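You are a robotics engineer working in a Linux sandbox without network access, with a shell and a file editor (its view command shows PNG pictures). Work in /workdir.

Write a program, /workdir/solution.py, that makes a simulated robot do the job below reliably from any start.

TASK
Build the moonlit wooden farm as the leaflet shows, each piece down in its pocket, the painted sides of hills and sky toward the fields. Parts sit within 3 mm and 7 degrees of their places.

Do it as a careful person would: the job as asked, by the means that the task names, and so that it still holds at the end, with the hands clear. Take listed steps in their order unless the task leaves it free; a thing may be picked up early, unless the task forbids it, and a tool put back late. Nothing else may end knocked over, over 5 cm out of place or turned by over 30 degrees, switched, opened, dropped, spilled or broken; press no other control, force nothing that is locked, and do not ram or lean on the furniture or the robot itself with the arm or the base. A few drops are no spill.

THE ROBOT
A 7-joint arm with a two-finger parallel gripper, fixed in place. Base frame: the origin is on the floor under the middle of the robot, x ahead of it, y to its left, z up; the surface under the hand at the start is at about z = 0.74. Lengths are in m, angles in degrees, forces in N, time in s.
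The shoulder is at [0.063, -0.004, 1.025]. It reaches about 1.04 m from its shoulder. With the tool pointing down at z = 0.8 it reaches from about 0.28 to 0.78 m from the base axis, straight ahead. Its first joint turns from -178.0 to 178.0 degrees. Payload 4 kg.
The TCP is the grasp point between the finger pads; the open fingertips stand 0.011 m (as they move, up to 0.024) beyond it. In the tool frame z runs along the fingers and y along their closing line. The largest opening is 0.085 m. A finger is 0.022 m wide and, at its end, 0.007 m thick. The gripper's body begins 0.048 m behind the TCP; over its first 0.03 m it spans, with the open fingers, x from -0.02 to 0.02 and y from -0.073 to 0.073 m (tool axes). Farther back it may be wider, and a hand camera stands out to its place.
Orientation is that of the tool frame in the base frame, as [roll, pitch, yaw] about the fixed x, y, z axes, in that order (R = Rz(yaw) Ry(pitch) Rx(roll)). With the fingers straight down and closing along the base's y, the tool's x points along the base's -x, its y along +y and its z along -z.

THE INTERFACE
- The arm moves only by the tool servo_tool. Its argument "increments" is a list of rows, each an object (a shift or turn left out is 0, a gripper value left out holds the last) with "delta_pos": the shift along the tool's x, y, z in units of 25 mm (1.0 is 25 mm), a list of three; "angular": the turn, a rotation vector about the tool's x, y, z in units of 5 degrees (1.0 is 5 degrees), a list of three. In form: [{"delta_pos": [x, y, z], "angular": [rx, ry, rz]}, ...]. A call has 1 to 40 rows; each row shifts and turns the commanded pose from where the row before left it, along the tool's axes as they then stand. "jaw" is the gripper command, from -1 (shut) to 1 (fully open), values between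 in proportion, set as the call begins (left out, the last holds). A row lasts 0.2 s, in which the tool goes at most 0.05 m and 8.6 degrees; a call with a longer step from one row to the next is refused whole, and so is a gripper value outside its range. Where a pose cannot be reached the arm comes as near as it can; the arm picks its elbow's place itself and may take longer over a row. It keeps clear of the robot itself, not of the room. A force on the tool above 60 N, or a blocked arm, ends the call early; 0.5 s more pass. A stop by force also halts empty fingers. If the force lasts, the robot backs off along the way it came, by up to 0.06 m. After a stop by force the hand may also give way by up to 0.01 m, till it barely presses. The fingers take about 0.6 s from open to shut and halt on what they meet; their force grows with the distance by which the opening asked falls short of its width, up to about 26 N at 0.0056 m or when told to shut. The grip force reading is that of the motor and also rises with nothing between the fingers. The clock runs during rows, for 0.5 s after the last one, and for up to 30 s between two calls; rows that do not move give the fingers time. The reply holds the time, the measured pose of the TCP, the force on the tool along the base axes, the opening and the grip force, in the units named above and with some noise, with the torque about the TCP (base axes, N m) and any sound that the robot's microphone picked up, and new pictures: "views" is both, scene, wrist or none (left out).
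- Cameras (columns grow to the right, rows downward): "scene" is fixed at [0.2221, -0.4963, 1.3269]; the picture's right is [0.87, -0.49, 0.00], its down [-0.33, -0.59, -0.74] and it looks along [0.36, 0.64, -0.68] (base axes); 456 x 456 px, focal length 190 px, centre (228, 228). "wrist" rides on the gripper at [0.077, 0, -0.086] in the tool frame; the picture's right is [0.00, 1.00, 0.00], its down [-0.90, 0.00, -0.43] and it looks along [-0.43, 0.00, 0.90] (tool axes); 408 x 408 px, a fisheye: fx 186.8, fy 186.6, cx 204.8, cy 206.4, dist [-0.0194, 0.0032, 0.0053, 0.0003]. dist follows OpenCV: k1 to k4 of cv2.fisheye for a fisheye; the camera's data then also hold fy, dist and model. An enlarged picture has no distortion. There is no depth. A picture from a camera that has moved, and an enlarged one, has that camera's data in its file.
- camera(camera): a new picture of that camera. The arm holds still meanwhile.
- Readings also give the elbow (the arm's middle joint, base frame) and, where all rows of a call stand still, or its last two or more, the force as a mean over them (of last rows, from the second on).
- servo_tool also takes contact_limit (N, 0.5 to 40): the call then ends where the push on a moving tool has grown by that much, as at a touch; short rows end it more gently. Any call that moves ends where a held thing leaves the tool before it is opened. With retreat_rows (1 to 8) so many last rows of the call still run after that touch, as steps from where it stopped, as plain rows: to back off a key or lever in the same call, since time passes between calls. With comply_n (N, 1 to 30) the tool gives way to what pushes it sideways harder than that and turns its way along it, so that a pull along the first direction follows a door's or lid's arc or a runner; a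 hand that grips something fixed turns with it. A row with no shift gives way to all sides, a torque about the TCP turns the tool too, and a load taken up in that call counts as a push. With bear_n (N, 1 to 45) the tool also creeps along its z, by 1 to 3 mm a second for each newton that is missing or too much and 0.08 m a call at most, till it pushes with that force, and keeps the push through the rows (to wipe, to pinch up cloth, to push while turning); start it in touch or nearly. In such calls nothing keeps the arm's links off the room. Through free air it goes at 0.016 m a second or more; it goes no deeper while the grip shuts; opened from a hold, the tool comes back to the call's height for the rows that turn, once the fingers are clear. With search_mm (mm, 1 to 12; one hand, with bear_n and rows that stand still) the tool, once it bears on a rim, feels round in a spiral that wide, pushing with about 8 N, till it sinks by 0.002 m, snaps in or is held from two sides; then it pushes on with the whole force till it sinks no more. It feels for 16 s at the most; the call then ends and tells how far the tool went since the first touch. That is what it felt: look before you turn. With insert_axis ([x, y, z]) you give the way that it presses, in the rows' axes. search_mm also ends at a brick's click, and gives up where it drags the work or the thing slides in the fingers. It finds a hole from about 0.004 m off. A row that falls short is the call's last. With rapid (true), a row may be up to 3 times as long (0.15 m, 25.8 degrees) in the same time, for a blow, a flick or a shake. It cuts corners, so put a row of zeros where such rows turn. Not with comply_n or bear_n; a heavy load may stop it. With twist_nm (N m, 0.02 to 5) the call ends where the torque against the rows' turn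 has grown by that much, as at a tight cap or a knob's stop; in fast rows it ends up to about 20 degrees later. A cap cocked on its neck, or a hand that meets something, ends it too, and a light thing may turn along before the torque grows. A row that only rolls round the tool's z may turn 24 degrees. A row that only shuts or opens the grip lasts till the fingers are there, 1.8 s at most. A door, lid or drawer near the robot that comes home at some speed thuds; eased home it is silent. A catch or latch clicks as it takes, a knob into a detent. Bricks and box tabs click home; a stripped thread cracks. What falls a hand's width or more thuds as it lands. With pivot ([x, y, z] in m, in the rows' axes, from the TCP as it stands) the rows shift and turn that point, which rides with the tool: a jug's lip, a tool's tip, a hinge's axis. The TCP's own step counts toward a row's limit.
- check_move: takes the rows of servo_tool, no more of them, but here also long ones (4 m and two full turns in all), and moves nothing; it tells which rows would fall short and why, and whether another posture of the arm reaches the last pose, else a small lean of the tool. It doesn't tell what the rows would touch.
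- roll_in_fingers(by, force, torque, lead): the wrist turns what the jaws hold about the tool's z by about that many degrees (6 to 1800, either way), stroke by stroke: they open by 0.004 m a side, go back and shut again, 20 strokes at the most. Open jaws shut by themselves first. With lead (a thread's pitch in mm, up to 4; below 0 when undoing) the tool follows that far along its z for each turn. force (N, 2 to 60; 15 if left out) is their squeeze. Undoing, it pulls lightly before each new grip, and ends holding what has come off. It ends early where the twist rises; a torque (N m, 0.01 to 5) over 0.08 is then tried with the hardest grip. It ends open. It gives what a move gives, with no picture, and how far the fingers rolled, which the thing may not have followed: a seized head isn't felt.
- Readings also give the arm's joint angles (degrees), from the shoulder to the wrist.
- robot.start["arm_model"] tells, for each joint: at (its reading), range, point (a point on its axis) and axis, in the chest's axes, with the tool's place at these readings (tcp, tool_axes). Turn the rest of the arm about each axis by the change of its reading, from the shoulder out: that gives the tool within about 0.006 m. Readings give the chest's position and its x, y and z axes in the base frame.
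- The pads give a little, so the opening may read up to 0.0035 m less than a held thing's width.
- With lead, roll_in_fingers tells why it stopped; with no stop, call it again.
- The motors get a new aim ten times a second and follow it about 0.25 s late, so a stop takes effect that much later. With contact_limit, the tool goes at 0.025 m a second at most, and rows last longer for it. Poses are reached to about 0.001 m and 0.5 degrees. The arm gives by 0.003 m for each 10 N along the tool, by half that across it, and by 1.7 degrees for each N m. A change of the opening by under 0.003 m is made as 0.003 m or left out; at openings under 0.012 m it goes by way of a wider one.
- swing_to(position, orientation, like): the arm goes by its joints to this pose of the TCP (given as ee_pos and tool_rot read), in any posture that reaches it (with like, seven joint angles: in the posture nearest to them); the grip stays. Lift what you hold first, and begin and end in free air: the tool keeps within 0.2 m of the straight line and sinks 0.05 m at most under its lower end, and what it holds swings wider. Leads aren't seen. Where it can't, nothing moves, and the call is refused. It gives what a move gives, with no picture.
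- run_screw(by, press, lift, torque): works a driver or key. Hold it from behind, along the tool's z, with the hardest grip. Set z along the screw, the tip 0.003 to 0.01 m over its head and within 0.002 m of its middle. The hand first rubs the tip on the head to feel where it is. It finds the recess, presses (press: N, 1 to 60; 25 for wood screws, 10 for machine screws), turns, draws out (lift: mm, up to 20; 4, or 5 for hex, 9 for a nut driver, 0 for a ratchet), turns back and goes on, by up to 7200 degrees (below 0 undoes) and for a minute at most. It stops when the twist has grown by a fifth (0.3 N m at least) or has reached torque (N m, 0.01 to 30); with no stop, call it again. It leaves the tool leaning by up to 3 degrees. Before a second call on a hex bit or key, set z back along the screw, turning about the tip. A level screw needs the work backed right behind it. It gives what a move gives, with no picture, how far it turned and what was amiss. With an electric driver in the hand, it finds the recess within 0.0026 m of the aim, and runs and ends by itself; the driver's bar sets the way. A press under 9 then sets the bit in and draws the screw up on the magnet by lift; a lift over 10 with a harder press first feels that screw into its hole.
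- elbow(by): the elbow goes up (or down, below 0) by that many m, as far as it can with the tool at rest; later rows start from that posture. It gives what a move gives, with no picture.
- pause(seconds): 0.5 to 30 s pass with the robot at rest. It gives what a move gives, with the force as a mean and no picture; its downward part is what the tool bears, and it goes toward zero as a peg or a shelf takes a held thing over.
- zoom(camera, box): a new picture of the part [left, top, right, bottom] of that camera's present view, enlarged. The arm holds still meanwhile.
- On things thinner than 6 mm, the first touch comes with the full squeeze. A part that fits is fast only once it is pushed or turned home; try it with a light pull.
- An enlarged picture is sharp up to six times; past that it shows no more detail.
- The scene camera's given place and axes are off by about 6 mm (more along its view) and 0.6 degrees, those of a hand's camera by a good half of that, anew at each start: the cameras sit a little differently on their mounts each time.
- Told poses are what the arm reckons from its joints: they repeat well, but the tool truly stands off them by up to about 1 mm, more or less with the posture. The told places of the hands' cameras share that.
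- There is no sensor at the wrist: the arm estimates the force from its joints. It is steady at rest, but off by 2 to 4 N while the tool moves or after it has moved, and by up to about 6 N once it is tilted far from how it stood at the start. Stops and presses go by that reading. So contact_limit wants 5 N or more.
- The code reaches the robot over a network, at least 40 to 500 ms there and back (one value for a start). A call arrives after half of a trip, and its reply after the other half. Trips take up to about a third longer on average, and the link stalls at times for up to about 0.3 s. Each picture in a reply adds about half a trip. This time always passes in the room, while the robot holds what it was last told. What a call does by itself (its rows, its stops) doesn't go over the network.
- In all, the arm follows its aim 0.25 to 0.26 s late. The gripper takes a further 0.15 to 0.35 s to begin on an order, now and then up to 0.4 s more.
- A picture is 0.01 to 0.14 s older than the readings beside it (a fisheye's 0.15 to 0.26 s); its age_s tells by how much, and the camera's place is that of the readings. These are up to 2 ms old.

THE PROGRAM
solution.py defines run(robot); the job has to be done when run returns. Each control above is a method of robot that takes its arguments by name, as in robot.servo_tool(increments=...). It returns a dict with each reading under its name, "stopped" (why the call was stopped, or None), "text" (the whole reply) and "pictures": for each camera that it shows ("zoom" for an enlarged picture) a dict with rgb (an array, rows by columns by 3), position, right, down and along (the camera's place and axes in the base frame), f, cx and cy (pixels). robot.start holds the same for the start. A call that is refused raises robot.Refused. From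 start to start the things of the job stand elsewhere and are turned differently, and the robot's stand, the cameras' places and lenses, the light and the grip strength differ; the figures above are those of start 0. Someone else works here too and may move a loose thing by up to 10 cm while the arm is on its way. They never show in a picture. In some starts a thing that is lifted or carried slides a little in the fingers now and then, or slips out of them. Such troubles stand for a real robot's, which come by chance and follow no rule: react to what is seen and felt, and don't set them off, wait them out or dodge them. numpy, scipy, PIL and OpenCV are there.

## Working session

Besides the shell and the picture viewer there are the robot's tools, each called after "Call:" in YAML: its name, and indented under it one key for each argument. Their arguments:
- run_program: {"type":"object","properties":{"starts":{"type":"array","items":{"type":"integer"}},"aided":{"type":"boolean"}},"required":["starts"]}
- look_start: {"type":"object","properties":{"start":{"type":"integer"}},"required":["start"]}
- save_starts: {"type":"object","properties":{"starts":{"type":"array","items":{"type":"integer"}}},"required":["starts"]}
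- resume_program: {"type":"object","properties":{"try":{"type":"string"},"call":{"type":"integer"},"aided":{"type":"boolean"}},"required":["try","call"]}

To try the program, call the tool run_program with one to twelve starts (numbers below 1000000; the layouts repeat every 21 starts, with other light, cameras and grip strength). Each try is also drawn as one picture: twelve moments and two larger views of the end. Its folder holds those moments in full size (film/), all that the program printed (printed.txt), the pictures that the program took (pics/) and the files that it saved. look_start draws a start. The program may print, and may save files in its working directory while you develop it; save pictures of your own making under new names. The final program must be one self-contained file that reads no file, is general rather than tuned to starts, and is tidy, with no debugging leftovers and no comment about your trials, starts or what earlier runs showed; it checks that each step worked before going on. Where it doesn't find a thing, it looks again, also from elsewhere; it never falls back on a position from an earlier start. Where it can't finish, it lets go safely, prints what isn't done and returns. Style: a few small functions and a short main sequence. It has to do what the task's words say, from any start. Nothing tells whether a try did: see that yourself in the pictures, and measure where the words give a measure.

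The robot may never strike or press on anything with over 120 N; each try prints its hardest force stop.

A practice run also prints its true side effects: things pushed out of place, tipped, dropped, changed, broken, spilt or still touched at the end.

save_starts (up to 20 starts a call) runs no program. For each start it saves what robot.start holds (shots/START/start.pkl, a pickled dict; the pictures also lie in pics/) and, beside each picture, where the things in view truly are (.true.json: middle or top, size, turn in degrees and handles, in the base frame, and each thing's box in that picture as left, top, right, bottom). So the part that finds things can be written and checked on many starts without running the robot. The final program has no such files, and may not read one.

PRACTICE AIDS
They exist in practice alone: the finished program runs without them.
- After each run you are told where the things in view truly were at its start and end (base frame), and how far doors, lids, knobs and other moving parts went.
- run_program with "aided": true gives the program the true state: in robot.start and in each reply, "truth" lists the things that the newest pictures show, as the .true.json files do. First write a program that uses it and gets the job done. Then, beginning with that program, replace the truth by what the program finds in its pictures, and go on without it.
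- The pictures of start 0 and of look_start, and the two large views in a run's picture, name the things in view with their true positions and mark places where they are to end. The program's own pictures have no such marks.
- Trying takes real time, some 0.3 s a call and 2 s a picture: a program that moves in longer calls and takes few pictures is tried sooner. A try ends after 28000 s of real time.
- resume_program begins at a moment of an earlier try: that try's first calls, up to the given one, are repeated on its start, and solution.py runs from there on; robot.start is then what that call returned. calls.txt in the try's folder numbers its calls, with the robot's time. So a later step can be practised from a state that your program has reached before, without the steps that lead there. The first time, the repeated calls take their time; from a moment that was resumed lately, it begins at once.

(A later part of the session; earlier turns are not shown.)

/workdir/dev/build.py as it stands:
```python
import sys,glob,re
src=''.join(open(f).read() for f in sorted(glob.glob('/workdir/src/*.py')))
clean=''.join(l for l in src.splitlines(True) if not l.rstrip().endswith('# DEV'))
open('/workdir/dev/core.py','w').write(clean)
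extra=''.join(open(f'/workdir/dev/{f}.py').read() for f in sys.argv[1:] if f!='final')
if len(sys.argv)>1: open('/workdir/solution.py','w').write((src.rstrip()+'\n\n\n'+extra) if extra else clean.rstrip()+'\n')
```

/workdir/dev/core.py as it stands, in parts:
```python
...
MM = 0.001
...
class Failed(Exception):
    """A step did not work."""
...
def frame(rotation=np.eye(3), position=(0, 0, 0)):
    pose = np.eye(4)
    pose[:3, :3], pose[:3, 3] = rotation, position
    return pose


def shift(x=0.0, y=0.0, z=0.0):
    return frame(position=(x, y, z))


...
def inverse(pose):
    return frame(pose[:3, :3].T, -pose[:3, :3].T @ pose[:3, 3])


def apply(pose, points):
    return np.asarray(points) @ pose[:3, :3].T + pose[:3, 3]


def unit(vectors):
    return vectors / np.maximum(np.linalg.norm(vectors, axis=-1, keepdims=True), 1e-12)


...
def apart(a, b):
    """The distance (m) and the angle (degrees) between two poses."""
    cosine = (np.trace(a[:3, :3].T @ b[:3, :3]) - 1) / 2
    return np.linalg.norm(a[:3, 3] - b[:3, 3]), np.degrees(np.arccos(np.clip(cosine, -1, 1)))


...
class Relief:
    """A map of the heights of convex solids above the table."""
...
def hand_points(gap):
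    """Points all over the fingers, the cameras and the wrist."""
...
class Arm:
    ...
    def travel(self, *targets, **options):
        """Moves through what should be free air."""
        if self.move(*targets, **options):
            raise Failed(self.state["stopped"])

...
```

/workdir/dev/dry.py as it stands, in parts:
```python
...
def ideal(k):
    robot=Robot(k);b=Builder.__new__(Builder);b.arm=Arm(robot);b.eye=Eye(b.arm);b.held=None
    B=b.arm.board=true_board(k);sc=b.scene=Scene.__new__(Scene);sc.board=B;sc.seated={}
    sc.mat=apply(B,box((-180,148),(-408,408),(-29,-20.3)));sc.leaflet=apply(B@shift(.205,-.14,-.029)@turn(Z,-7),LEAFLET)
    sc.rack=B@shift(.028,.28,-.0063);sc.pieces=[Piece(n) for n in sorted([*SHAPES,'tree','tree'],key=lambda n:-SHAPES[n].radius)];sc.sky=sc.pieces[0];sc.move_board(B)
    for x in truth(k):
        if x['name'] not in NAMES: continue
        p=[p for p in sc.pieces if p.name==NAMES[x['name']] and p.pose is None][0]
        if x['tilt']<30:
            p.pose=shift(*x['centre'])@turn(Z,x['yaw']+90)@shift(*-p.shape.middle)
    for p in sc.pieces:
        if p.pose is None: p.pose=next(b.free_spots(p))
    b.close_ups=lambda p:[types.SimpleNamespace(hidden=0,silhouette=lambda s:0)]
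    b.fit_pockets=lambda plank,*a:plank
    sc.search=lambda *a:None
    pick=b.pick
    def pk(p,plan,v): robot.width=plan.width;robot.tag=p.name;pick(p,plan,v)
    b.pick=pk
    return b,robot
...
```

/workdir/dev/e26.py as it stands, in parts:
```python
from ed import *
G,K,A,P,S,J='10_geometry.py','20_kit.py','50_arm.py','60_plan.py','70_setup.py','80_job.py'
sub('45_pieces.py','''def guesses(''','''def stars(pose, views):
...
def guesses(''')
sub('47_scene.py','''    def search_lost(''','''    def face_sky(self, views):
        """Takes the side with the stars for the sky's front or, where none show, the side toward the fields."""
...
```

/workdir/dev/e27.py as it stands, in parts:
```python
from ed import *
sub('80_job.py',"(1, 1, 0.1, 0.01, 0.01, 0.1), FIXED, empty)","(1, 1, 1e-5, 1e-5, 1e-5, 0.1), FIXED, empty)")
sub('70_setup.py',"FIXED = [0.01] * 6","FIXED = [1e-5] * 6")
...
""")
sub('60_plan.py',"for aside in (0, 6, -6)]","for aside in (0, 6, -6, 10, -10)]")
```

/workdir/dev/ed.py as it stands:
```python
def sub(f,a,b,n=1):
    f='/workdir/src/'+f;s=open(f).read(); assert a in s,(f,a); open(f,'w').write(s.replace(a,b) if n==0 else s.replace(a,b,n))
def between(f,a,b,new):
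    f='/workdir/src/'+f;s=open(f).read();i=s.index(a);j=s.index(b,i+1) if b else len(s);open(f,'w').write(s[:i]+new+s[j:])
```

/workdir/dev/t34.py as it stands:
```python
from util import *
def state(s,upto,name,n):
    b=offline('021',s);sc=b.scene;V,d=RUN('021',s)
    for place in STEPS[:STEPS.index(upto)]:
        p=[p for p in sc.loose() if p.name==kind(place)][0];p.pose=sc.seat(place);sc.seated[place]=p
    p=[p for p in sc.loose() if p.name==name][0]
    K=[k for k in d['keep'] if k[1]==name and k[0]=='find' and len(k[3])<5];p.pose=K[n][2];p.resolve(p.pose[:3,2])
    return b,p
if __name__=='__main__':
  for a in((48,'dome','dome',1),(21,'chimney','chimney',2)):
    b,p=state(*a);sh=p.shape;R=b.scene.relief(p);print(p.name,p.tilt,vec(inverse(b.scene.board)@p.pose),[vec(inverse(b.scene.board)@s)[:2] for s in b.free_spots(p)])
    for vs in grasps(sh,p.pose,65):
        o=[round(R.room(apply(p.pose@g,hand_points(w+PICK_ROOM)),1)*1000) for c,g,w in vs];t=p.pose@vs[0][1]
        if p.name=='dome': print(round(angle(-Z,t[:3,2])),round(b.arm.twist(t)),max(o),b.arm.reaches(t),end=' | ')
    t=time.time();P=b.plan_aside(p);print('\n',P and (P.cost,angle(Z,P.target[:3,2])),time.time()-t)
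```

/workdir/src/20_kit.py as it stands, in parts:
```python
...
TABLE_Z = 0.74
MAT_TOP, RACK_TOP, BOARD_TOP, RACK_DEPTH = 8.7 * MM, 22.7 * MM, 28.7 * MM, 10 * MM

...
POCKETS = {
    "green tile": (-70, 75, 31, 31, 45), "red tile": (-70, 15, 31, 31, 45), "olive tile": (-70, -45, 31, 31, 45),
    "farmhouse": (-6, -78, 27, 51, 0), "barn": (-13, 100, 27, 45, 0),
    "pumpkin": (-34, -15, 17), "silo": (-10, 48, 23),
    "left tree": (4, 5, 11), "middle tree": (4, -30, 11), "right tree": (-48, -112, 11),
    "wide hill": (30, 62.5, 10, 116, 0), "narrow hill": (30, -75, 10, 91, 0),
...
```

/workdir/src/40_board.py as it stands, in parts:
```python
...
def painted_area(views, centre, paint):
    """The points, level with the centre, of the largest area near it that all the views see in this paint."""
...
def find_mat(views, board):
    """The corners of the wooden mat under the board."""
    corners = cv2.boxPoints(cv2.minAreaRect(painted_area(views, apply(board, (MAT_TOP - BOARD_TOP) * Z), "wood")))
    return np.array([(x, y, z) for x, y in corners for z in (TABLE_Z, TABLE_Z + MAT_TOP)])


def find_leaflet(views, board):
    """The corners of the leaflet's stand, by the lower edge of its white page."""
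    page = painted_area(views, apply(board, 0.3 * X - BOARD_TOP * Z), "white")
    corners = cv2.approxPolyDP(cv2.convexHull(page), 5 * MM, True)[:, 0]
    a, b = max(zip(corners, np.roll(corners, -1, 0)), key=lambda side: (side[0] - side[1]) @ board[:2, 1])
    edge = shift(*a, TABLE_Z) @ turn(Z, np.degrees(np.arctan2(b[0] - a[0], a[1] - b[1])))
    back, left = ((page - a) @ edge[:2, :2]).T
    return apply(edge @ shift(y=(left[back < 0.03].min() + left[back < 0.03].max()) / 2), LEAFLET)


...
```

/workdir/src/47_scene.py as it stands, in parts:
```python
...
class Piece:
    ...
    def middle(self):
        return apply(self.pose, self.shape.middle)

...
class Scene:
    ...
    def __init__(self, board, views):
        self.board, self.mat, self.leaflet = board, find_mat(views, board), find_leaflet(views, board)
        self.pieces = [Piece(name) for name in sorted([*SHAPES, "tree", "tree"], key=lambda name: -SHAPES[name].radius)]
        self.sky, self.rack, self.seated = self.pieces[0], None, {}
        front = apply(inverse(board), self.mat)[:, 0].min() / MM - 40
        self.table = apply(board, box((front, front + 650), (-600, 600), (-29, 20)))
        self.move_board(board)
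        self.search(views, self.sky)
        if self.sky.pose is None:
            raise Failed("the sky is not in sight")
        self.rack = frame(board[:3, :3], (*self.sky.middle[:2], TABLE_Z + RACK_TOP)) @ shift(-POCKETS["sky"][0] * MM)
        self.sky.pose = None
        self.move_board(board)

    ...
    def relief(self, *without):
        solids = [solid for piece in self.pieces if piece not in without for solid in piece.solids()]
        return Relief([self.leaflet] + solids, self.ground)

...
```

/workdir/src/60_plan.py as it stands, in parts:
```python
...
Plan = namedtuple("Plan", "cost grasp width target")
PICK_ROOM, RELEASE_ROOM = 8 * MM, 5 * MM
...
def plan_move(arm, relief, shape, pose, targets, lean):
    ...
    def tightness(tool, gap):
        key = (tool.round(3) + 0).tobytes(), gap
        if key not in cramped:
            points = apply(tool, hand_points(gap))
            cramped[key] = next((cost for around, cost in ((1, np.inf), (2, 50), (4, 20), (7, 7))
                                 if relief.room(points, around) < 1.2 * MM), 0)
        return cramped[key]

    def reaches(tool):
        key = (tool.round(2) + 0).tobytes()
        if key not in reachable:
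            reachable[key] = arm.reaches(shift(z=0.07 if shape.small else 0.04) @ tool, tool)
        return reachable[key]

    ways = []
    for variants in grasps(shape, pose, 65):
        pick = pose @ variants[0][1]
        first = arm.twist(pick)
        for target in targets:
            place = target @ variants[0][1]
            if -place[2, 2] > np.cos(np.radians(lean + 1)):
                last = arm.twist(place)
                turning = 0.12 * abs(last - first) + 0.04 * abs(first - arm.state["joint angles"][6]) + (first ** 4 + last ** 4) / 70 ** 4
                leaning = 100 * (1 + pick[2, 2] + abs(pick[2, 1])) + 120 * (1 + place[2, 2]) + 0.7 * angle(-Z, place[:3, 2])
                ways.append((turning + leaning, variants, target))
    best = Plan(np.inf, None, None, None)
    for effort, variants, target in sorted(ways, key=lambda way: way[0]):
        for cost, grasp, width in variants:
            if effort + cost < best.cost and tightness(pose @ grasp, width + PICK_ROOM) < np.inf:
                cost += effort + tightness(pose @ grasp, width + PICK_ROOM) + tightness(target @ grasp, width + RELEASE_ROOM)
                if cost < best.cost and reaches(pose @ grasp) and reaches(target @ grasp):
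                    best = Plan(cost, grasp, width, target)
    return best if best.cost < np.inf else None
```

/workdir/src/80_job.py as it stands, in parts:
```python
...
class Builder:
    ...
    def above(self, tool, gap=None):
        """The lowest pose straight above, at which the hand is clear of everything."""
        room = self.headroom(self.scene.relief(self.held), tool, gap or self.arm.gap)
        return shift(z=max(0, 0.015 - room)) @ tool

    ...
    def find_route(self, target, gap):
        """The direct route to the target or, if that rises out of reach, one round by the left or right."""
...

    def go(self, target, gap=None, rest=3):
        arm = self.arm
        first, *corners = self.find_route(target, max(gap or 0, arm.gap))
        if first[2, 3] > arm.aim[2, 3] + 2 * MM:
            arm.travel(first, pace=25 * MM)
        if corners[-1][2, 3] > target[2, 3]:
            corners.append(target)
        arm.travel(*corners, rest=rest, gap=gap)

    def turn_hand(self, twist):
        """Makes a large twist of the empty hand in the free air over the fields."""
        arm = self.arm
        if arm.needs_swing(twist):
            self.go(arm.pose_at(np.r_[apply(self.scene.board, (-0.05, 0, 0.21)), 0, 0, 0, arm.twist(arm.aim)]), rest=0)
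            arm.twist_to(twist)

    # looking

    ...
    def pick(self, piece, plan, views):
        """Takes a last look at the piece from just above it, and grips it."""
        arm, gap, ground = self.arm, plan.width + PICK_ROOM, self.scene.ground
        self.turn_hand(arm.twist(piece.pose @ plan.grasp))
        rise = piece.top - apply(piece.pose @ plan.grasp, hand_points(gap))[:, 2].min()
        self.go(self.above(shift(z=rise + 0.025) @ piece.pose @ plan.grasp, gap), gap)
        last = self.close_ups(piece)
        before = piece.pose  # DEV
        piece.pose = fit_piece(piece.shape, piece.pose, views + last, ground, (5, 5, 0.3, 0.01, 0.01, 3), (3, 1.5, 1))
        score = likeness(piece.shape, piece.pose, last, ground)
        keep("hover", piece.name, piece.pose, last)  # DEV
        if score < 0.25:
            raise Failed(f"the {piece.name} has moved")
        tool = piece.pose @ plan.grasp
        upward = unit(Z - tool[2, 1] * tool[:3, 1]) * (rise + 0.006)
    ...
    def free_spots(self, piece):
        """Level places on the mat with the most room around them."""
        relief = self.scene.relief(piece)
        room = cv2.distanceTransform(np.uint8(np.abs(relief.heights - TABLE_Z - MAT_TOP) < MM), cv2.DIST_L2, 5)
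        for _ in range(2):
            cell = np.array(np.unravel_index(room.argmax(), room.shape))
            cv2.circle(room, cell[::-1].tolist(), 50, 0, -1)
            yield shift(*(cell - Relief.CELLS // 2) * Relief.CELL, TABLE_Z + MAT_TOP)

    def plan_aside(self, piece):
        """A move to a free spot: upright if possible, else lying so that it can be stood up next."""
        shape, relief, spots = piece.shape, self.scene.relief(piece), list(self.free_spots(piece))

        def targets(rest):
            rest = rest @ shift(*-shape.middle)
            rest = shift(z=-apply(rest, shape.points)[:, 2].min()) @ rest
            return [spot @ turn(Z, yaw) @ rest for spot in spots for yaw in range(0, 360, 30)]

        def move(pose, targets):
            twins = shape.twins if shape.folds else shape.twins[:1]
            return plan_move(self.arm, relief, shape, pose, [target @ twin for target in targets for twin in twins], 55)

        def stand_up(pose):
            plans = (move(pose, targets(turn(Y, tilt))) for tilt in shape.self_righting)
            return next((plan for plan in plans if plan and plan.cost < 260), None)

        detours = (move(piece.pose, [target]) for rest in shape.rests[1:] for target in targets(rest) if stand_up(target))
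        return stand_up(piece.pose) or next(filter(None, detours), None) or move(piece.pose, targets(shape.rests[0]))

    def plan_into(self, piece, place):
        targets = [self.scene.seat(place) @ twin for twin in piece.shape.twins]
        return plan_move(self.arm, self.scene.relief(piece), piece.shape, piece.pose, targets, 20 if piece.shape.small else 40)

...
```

```bash
cd /workdir; for f in runs/0{19,20,21}_start*/out.txt; do echo -n "$(echo $f | cut -d/ -f2) "; grep CAL $f | cut -c12-200; done
```

```text
019_start10 CAL 0.98 [ 1.7  2.   2.2 -0.4 -0.7 -0.2] [ 403.5 -338.6  768.4    0.2    0.2  -45. ]
019_start11 CAL 0.99 [-1.5 -0.3 10.5 -0.   0.2 -0.2] [ 475.1 -339.7  767.4    0.    -0.   -45. ]
019_start12 CAL 0.99 [-4.3 -3.1 -1.9 -0.2  0.1  0.3] [ 403.3 -339.3  767.5    0.     0.2  -45.1]
019_start14 CAL 0.99 [-4.  -0.2 -0.5  0.4 -0.1  0.2] [ 440.  -303.9  767.8    0.     0.   -45. ]
019_start15 CAL 0.99 [-1.2  0.2 -0.7  0.1 -0.1  0. ] [ 438.9 -233.5  767.6    0.1    0.1  -45.1]
019_start16 CAL 0.99 [-1.1  0.1  1.5  0.   0.   0.2] [ 404.4 -409.8  767.4   -0.    -0.   -45.1]
019_start17 CAL 0.98 [ 6.1  2.2 -1.6 -0.2 -0.1 -0.1] [ 404.4 -269.7  767.8   -0.1   -0.   -45.1]
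019_start18 CAL 0.99 [ 2.7 -1.5  0.7 -0.3 -0.1  0.1] [ 439.6 -233.5  767.7    0.     0.1  -45. ]
019_start19 CAL 0.99 [-4.  -0.6 -1.  -0.   0.6  0.2] [ 369.2 -304.3  768.    -0.    -0.   -45.2]
019_start20 CAL 0.99 [-2.4 -0.4 -4.5 -0.4 -0.1  0.2] [ 439.4 -304.5  767.6   -0.1   -0.3  -45.1]
019_start6 CAL 0.91 [ 2.5 -0.3 -1.8  0.1  0.1  0.1] [410.8 473.8 768.8  -0.1  -0.1  44.9]
019_start9 CAL 0.98 [ 0.8  0.2 -1.3 -0.2  0.2 -0. ] [ 440.5 -303.9  767.8    0.    -0.   -44.9]
020_start27 CAL 0.99 [ 1.5 -0.1  2.1 -0.   0.  -0. ] [409.8 475.  767.6  -0.1   0.   45. ]
020_start28 CAL 0.99 [-1.4 -0.1  4.7  0.  -0.3 -0. ] [425.9  96.7 767.8  -0.    0.1   0. ]
020_start29 CAL 0.99 [-1.2  3.9  1.   0.1 -0.3 -0.1] [ 405.5 -410.1  767.5   -0.1   -0.2  -45. ]
020_start30 CAL 0.99 [0.5 2.3 1.8 0.1 0.1 0.1] [ 440.1 -303.6  768.     0.1    0.   -45. ]
020_start35 CAL 0.99 [ 1.1 -1.8  1.4  0.2 -0.  -0.4] [ 439.5 -305.3  767.4   -0.     0.   -45.1]
020_start37 CAL 0.99 [ 0.6  0.4  2.4 -0.2  0.3 -0.1] [ 404.1 -409.8  768.1    0.     0.1  -45.1]
020_start38 CAL 0.99 [-0.1 -2.9  1.3 -0.1  0.2  0.1] [ 403.8 -268.7  767.7    0.2    0.2  -45.1]
020_start39 CAL 0.99 [-2.9 -1.1 -5.3 -0.6  0.3  0.1] [ 439.9 -233.6  767.4    0.     0.   -45. ]
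021_start21 CAL 0.99 [-1.2  0.2  2.6 -0.2  0.1  0.3] [475.9  46.3 766.5  -0.    0.1  -0. ]
021_start22 CAL 0.99 [-3.8 -1.8 -5.7 -0.2  0.1 -0.2] [ 439.8 -374.9  768.2   -0.1   -0.1  -45.1]
021_start23 CAL 0.98 [  1.5  -0.3 -11.   -0.1  -0.    0.1] [ 404.9 -269.3  768.    -0.1   -0.1  -44.9]
021_start24 CAL 0.99 [-2.4  4.  -2.4  0.3  0.   0.5] [ 333.8 -338.9  767.9   -0.     0.   -45. ]
021_start25 CAL 0.96 [ 2.1  3.1  5.   0.3  0.  -0.1] [424.8  -4.3 767.5   0.    0.2   0. ]
021_start26 CAL 0.99 [-0.  -1.7 -3.5 -0.1  0.4 -0. ] [ 403.8 -269.1  767.8   -0.1    0.   -45. ]
021_start33 CAL 0.98 [-0.7 -3.9 -1.8  0.1 -0.3  0.3] [ 404.2 -339.5  767.5    0.1   -0.1  -45. ]
021_start34 CAL 0.99 [ 1.4  5.3 -8.  -0.   0.1  0.1] [ 404.7 -340.   767.6   -0.     0.   -45. ]
021_start36 CAL 0.99 [ 2.3 -2.6  1.6 -0.2 -0.2 -0.4] [ 439.  -233.8  767.4   -0.    -0.   -44.9]
021_start48 CAL 0.99 [-1.6 -2.1  8.4  0.3 -0.1  0.1] [409.9 475.8 768.3   0.   -0.   45. ]
021_start56 CAL 0.99 [-4.1  3.8  6.8  0.   0.2 -0. ] [ 440.1 -302.9  767.6    0.    -0.1  -45. ]
021_start59 CAL 0.92 [-2.9 -2.1  1.5 -0.2 -0.2  0. ] [ 405.3 -268.4  767.7   -0.1   -0.   -45. ]
```

```bash
cd /workdir/dev; export OMP_NUM_THREADS=1; cat > e28.py <<'EOF'
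from ed import *
sub('20_kit.py',"8.7 * MM, 22.7 * MM, 28.7 * MM, 10 * MM","8.7 * MM, 22 * MM, 28 * MM, 10 * MM")
between('40_board.py','    corners = cv2.boxPoints(cv2.minAreaRect(painted_area','def find_leaflet','''    centre = apply(board, (MAT_TOP - BOARD_TOP) * Z)
    corners = cv2.boxPoints(cv2.minAreaRect(painted_area(views, centre, "wood")))
    return np.array([(x, y, z) for x, y in corners for z in (TABLE_Z, centre[2])])


''')
sub('47_scene.py',"""        self.rack = frame(board[:3, :3], (*self.sky.middle[:2], TABLE_Z + RACK_TOP)) @ shift(-POCKETS["sky"][0] * MM)
""","""        x, y, _ = apply(inverse(board), self.sky.middle)
        self.rack = board @ shift(x - POCKETS["sky"][0] * MM, y, RACK_TOP - BOARD_TOP)
""")
between('80_job.py','        relief = self.scene.relief(piece)\n        room = cv2.dist','    def plan_aside','''        relief, level = self.scene.relief(piece), self.scene.mat[:, 2].max()
        room = cv2.distanceTransform(np.uint8(np.abs(relief.heights - level) < MM), cv2.DIST_L2, 5)
        for _ in range(2):
            cell = np.array(np.unravel_index(room.argmax(), room.shape))
            cv2.circle(room, cell[::-1].tolist(), 50, 0, -1)
            yield shift(*(cell - Relief.CELLS // 2) * Relief.CELL, level)

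''')
between('80_job.py','        detours = (move(piece.pose','    def plan_into','''        def lay_down(rest):
            pairs = [(move(piece.pose, [target]), stand_up(target)) for target in targets(rest)]
            return min(filter(all, pairs), key=lambda pair: pair[0].cost + 2 * pair[1].cost, default=[None])[0]

        detours = filter(None, map(lay_down, shape.rests[1:]))
        return stand_up(piece.pose) or next(detours, None) or move(piece.pose, targets(shape.rests[0]))

''')
between('60_plan.py','    def reaches(tool):','    ways = []','''    def reaches(tool, gap):
        key = (tool.round(2) + 0).tobytes(), tightness(tool, gap)
        if key not in reachable:
            lift = max(0.07, 0.015 - relief.room(apply(tool, hand_points(gap)), 4)) if shape.small else 0.04
            reachable[key] = arm.reaches(shift(z=lift) @ tool, tool)
        return reachable[key]

''')
between('60_plan.py','            if effort + cost < best.cost and tight','    return best if','''            ends = (pose @ grasp, width + PICK_ROOM), (target @ grasp, width + RELEASE_ROOM)
            if effort + cost < best.cost and tightness(*ends[0]) < np.inf:
                cost += effort + sum(tightness(*end) for end in ends)
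                if cost < best.cost and all(reaches(*end) for end in ends):
                    best = Plan(cost, grasp, width, target)
''')
EOF
python3 e28.py; sed -i 's/    sc.search=lambda \*a:None/    sc.search=sc.face_sky=lambda *a:None/' dry.py; cd ..; python3 dev/build.py hook; cd dev; time python3 t34.py | cut -c1-150; (python3 dry.py 0 1 2 3 4 5 6 7 8 9 10 > /tmp/d1.txt 2>&1 &  python3 dry.py 11 12 13 14 15 16 17 18 19 20 > /tmp/d2.txt 2>&1; wait); cat /tmp/d1.txt /tmp/d2.txt | cut -c1-400
```

```text
dome 75.97026856034776 [-120.43  -41.96   -7.27   -8.69   75.62   11.12] [array([  52.54, -305.35]), array([  61.03, -224.75])]
56 7 -23 False | 46 7 -3 False | 36 7 -2 True | 26 7 -1 True | 16 7 0 True | 6 7 0 True | 4 7 1 True | 14 7 4 True | 24 7 1 True | 34 7 -1 True | 44 7
 (np.float64(184.65995185088218), np.float64(119.99999999999999)) 9.443493843078613
chimney 89.99991220840404 [ -34.75 -275.49  -14.23 -127.12    0.35  127.12] [array([ -46.93, -274.3 ]), array([  26.57, -290.8 ])]

 (np.float64(214.8820258315223), np.float64(0.0)) 0.2676584720611572
0 rows 2220 18s {} missing []
1 rows 2847 63s {'green tile': 2, 'red tile': 2, 'right tree': 2, 'chimney': 2} missing []
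2 rows 2284 18s {} missing []
3 rows 2234 20s {} missing []
4 rows 2210 19s {} missing []
5 rows 2218 17s {} missing []
6 rows 2226 20s {} missing [] ('moon', ['pk', 'pick'], 4) ('moon', ['pk', 'pick'], 1) ('sky', ['insert', 'check_place'], 1)
7 rows 2243 17s {} missing []
8 rows 2551 36s {'right tree': 2, 'chimney': 2} missing []
9 rows 2539 44s {'right tree': 2, 'chimney': 2} missing []
10 rows 2555 38s {'right tree': 2, 'chimney': 2} missing []
11 rows 2525 49s {'right tree': 2, 'chimney': 2} missing []
12 rows 2330 18s {'green tile': 2} missing []
13 rows 2238 17s {} missing []
14 rows 2253 22s {} missing [] ('tree', ['pk', 'pick'], 9)
15 rows 2217 18s {} missing []
16 rows 2631 36s {'green tile': 2, 'red tile': 2, 'olive tile': 2} missing [] ('sky', ['insert', 'release'], 1)
17 rows 2239 17s {} missing []
18 rows 2226 16s {} missing []
19 rows 2239 16s {} missing []
20 rows 2559 40s {'right tree': 2, 'chimney': 2} missing []
real	0m12.533s
user	0m12.097s
sys	0m0.389s
```

```bash
cd /workdir; grep -H -B1 -A1 "SHORT" runs/02[01]_start*/out.txt | grep -v "020_start27" | cut -c6-260 | head -50
```

```text
020_start35/out.txt-  969 v133   STOP None [0.3, 0.9, -0.9] []
020_start35/out.txt:  969 v133   SHORT 62.43 4.11 [-35.1, 74.4, -1.6, 2.1, -15.9, 106.3, 106.1]
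020_start35/out.txt-  979 v134   grip 0.73 0.15 gap 26.00 26.00 [-0.3  0.  -0.2 -0.1  0.1 -0.5]

020_start38/out.txt-  806 v124   STOP None [0.5, 1.5, -0.3] []
020_start38/out.txt:  806 v124   SHORT 72.48 1.24 [-27.5, 73.7, -7.3, 2.6, -8.5, 116.0, -55.8]
020_start38/out.txt-  817 v125   grip 0.78 0.29 gap 25.20 26.00 [-0.2  0.3  0.1  0.  -0.2  0.1]
020_start38/out.txt-  824 v125   STOP stopped in row 7: the held thing left the tool; the commanded pose is now the measured one [-0.1, -0.2, 0.9] []
020_start38/out.txt:  824 v125   SHORT 8.95 0.33 [-27.1, 75.3, 57.7, 2.2, -73.5, 116.2, -53.0]
020_start38/out.txt-  824 v125   FAILED stopped in row 7: the held thing left the tool; the commanded pose is now the measured one

020_start39/out.txt-  614 v117   down n 0 [ 0.7  0.  -8.4] [ 1.3  4.  -4.6] [2.2, -0.7, 2.1] j3 -15.20 MISS
020_start39/out.txt:  614 v117   SHORT 3.15 0.97 [-33.5, 31.6, -16.7, 99.9, 6.8, 46.4, 59.9]
020_start39/out.txt-  616 v118   inhand 0.59 0.55 0.53  foot [-0.   0.3  0.1] rot [0.1 0.  0. ] gap 32.40

021_start21/out.txt-  538 v101   STOP None [0.3, 5.1, -0.2] []
021_start21/out.txt:  538 v101   SHORT 43.79 4.09 [7.2, -11.1, 1.0, 139.8, 1.8, 66.3, 31.4]
021_start21/out.txt-  538 v102   inspect 0.73 0.71 [-190.6    6.2  -22.7] tilt 11 moved 2.43

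021_start21/out.txt- 1176 v206 STEP wide hill
021_start21/out.txt: 1181 v206   SHORT 3.64 0.07 [14.0, 49.1, -41.3, 62.6, 30.7, 78.3, 39.0]
021_start21/out.txt- 1183 v208   inspect 0.67 0.70 [  6.4 343.4 -15.5] tilt 0 moved 1.53

021_start22/out.txt- 1296 v237   STOP None [-0.6, -1.3, -0.1] []
021_start22/out.txt: 1296 v237   SHORT 45.42 1.50 [-13.6, 61.7, -7.4, 2.1, 7.1, 101.0, -0.2]
021_start22/out.txt- 1305 v241   find moon 0.19 (array([-119.6,  532.6,  -28. ]), 0)

021_start24/out.txt-  707 v139   STOP stopped in row 5: the held thing left the tool; the commanded pose is now the measured one [-0.1, -0.5, 0.8] []
021_start24/out.txt:  707 v139   SHORT 198.19 0.66 [-53.6, 35.6, -33.1, 95.0, -0.5, 47.5, 72.6]
021_start24/out.txt-  707 v139   FAILED stopped in row 5: the held thing left the tool; the commanded pose is now the measured one

021_start26/out.txt-  377 v70    STOP stopped in row 8: the held thing left the tool; the commanded pose is now the measured one [1.8, 0.9, 1.3] []
021_start26/out.txt:  377 v70    SHORT 136.87 18.70 [-58.5, 27.0, -3.3, 109.7, 2.4, 43.4, 65.2]
021_start26/out.txt-  377 v70    FAILED stopped in row 8: the held thing left the tool; the commanded pose is now the measured one

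021_start34/out.txt-  431 v74  STEP dome
021_start34/out.txt:  435 v74    SHORT 3.04 0.57 [-87.4, 30.6, 20.4, 109.3, -15.6, 43.0, 72.1]
021_start34/out.txt-  441 v77    inspect 0.84 0.83 [-176.8 -268.   -20. ] tilt 0 moved 1.22

021_start48/out.txt-   94 v16    STOP None [0.5, -1.3, -1.1] []
021_start48/out.txt:   94 v16    SHORT 68.34 2.49 [76.8, 61.7, -10.5, 2.4, 10.0, 100.7, -0.2]
021_start48/out.txt-  103 v20    stars 325 0

021_start48/out.txt-  441 v84    STOP stopped in row 5: the held thing left the tool; the commanded pose is now the measured one [0.8, -0.1, 0.2] []
021_start48/out.txt:  441 v84    SHORT 53.08 4.83 [54.4, 40.0, 3.8, 87.9, -2.9, 52.3, 50.5]
```

```bash
cd /workdir/dev; export OMP_NUM_THREADS=1; cat > e29.py <<'EOF'
from ed import *
between('60_plan.py','            lift = max(0.07','        return reachable[key]','''            approach = apply(tool, hand_points(gap)) - np.outer((0, 0.012, 0.024), unit(tool[:3, 3] * (1, 1, 0)))[:, None]
            lift = max(0.07, 0.015 - relief.room(np.vstack(approach), 4)) if shape.small else 0.04
            reachable[key] = arm.reaches(shift(z=lift) @ tool, tool)
''')
EOF
python3 e29.py; cd ..; python3 dev/build.py hook; cd dev; (python3 dry.py 0 1 2 3 4 5 6 7 8 9 10 > /tmp/d1.txt 2>&1 &  python3 dry.py 11 12 13 14 15 16 17 18 19 20 > /tmp/d2.txt 2>&1; wait); cat /tmp/d1.txt /tmp/d2.txt | cut -c1-400
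```

```text
0 rows 2220 18s {} missing []
1 rows 2847 62s {'green tile': 2, 'red tile': 2, 'right tree': 2, 'chimney': 2} missing []
2 rows 2284 18s {} missing []
3 rows 2236 20s {} missing []
4 rows 2210 18s {} missing []
5 rows 2218 19s {} missing []
6 rows 2226 24s {} missing [] ('moon', ['pk', 'pick'], 4) ('moon', ['pk', 'pick'], 1) ('sky', ['insert', 'check_place'], 1)
7 rows 2243 19s {} missing []
8 rows 2551 38s {'right tree': 2, 'chimney': 2} missing []
9 rows 2539 46s {'right tree': 2, 'chimney': 2} missing []
10 rows 2555 41s {'right tree': 2, 'chimney': 2} missing []
11 rows 2525 50s {'right tree': 2, 'chimney': 2} missing []
12 rows 2330 18s {'green tile': 2} missing []
13 rows 2238 17s {} missing []
14 rows 2248 23s {} missing []
15 rows 2217 17s {} missing []
16 rows 2631 38s {'green tile': 2, 'red tile': 2, 'olive tile': 2} missing [] ('sky', ['insert', 'release'], 1)
17 rows 2239 19s {} missing []
18 rows 2226 18s {} missing []
19 rows 2239 18s {} missing []
20 rows 2559 43s {'right tree': 2, 'chimney': 2} missing []
```

```bash
cd /workdir/dev; export OMP_NUM_THREADS=1; cat > e30.py <<'EOF'
from ed import *
between('80_job.py','    def go(self','    def turn_hand','''    def go(self, target, gap=None, rest=3):
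        """Goes to the target over whatever is in the way; tells whether the arm got there."""
        arm = self.arm
        for _ in range(2):
            first, *corners = self.find_route(target, max(gap or 0, arm.gap))
            if first[2, 3] > arm.aim[2, 3] + 2 * MM:
                arm.travel(first, pace=25 * MM)
            if first[2, 3] > arm.aim[2, 3] + 10 * MM:
                break
            if corners[-1][2, 3] > target[2, 3]:
                corners.append(target)
            arm.travel(*corners, rest=rest, gap=gap)
            if apart(arm.aim, target)[0] < 10 * MM:
                return True
        return False

''')
sub('80_job.py',"""        self.go(self.above(shift(z=rise + 0.025) @ piece.pose @ plan.grasp, gap), gap)
""","""        if not self.go(self.above(shift(z=rise + 0.025) @ piece.pose @ plan.grasp, gap), gap):
            raise Failed(f"the {piece.name} is out of reach")
""")
EOF
grep -n "def go" -A12 ../src/80_job.py | head -30
```

```text
62:    def go(self, target, gap=None, rest=3):
63-        arm = self.arm
64-        first, *corners = self.find_route(target, max(gap or 0, arm.gap))
65-        if first[2, 3] > arm.aim[2, 3] + 2 * MM:
66-            arm.travel(first, pace=25 * MM)
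67-        if corners[-1][2, 3] > target[2, 3]:
68-            corners.append(target)
69-        arm.travel(*corners, rest=rest, gap=gap)
70-
71-    def turn_hand(self, twist):
72-        """Makes a large twist of the empty hand in the free air over the fields."""
73-        arm = self.arm
74-        if arm.needs_swing(twist):
```

```bash
cd /workdir/dev; export OMP_NUM_THREADS=1; python3 - <<'EOF'
s=open('e30.py').read()
s=s.replace("""            if first[2, 3] > arm.aim[2, 3] + 10 * MM:
                break
""","").replace("if apart(arm.aim, target)[0] < 10 * MM:","if np.linalg.norm((arm.aim - target)[:2, 3]) < 15 * MM and arm.aim[2, 3] < target[2, 3] + 15 * MM:")
open('e30.py','w').write(s)
EOF
python3 e30.py; cd ..; python3 dev/build.py hook; cd dev; python3 dry.py 6
```

```text
6 rows 2226 20s {} missing [] ('moon', ['pk', 'pick'], 4) ('moon', ['pk', 'pick'], 1) ('sky', ['insert', 'check_place'], 1)
```

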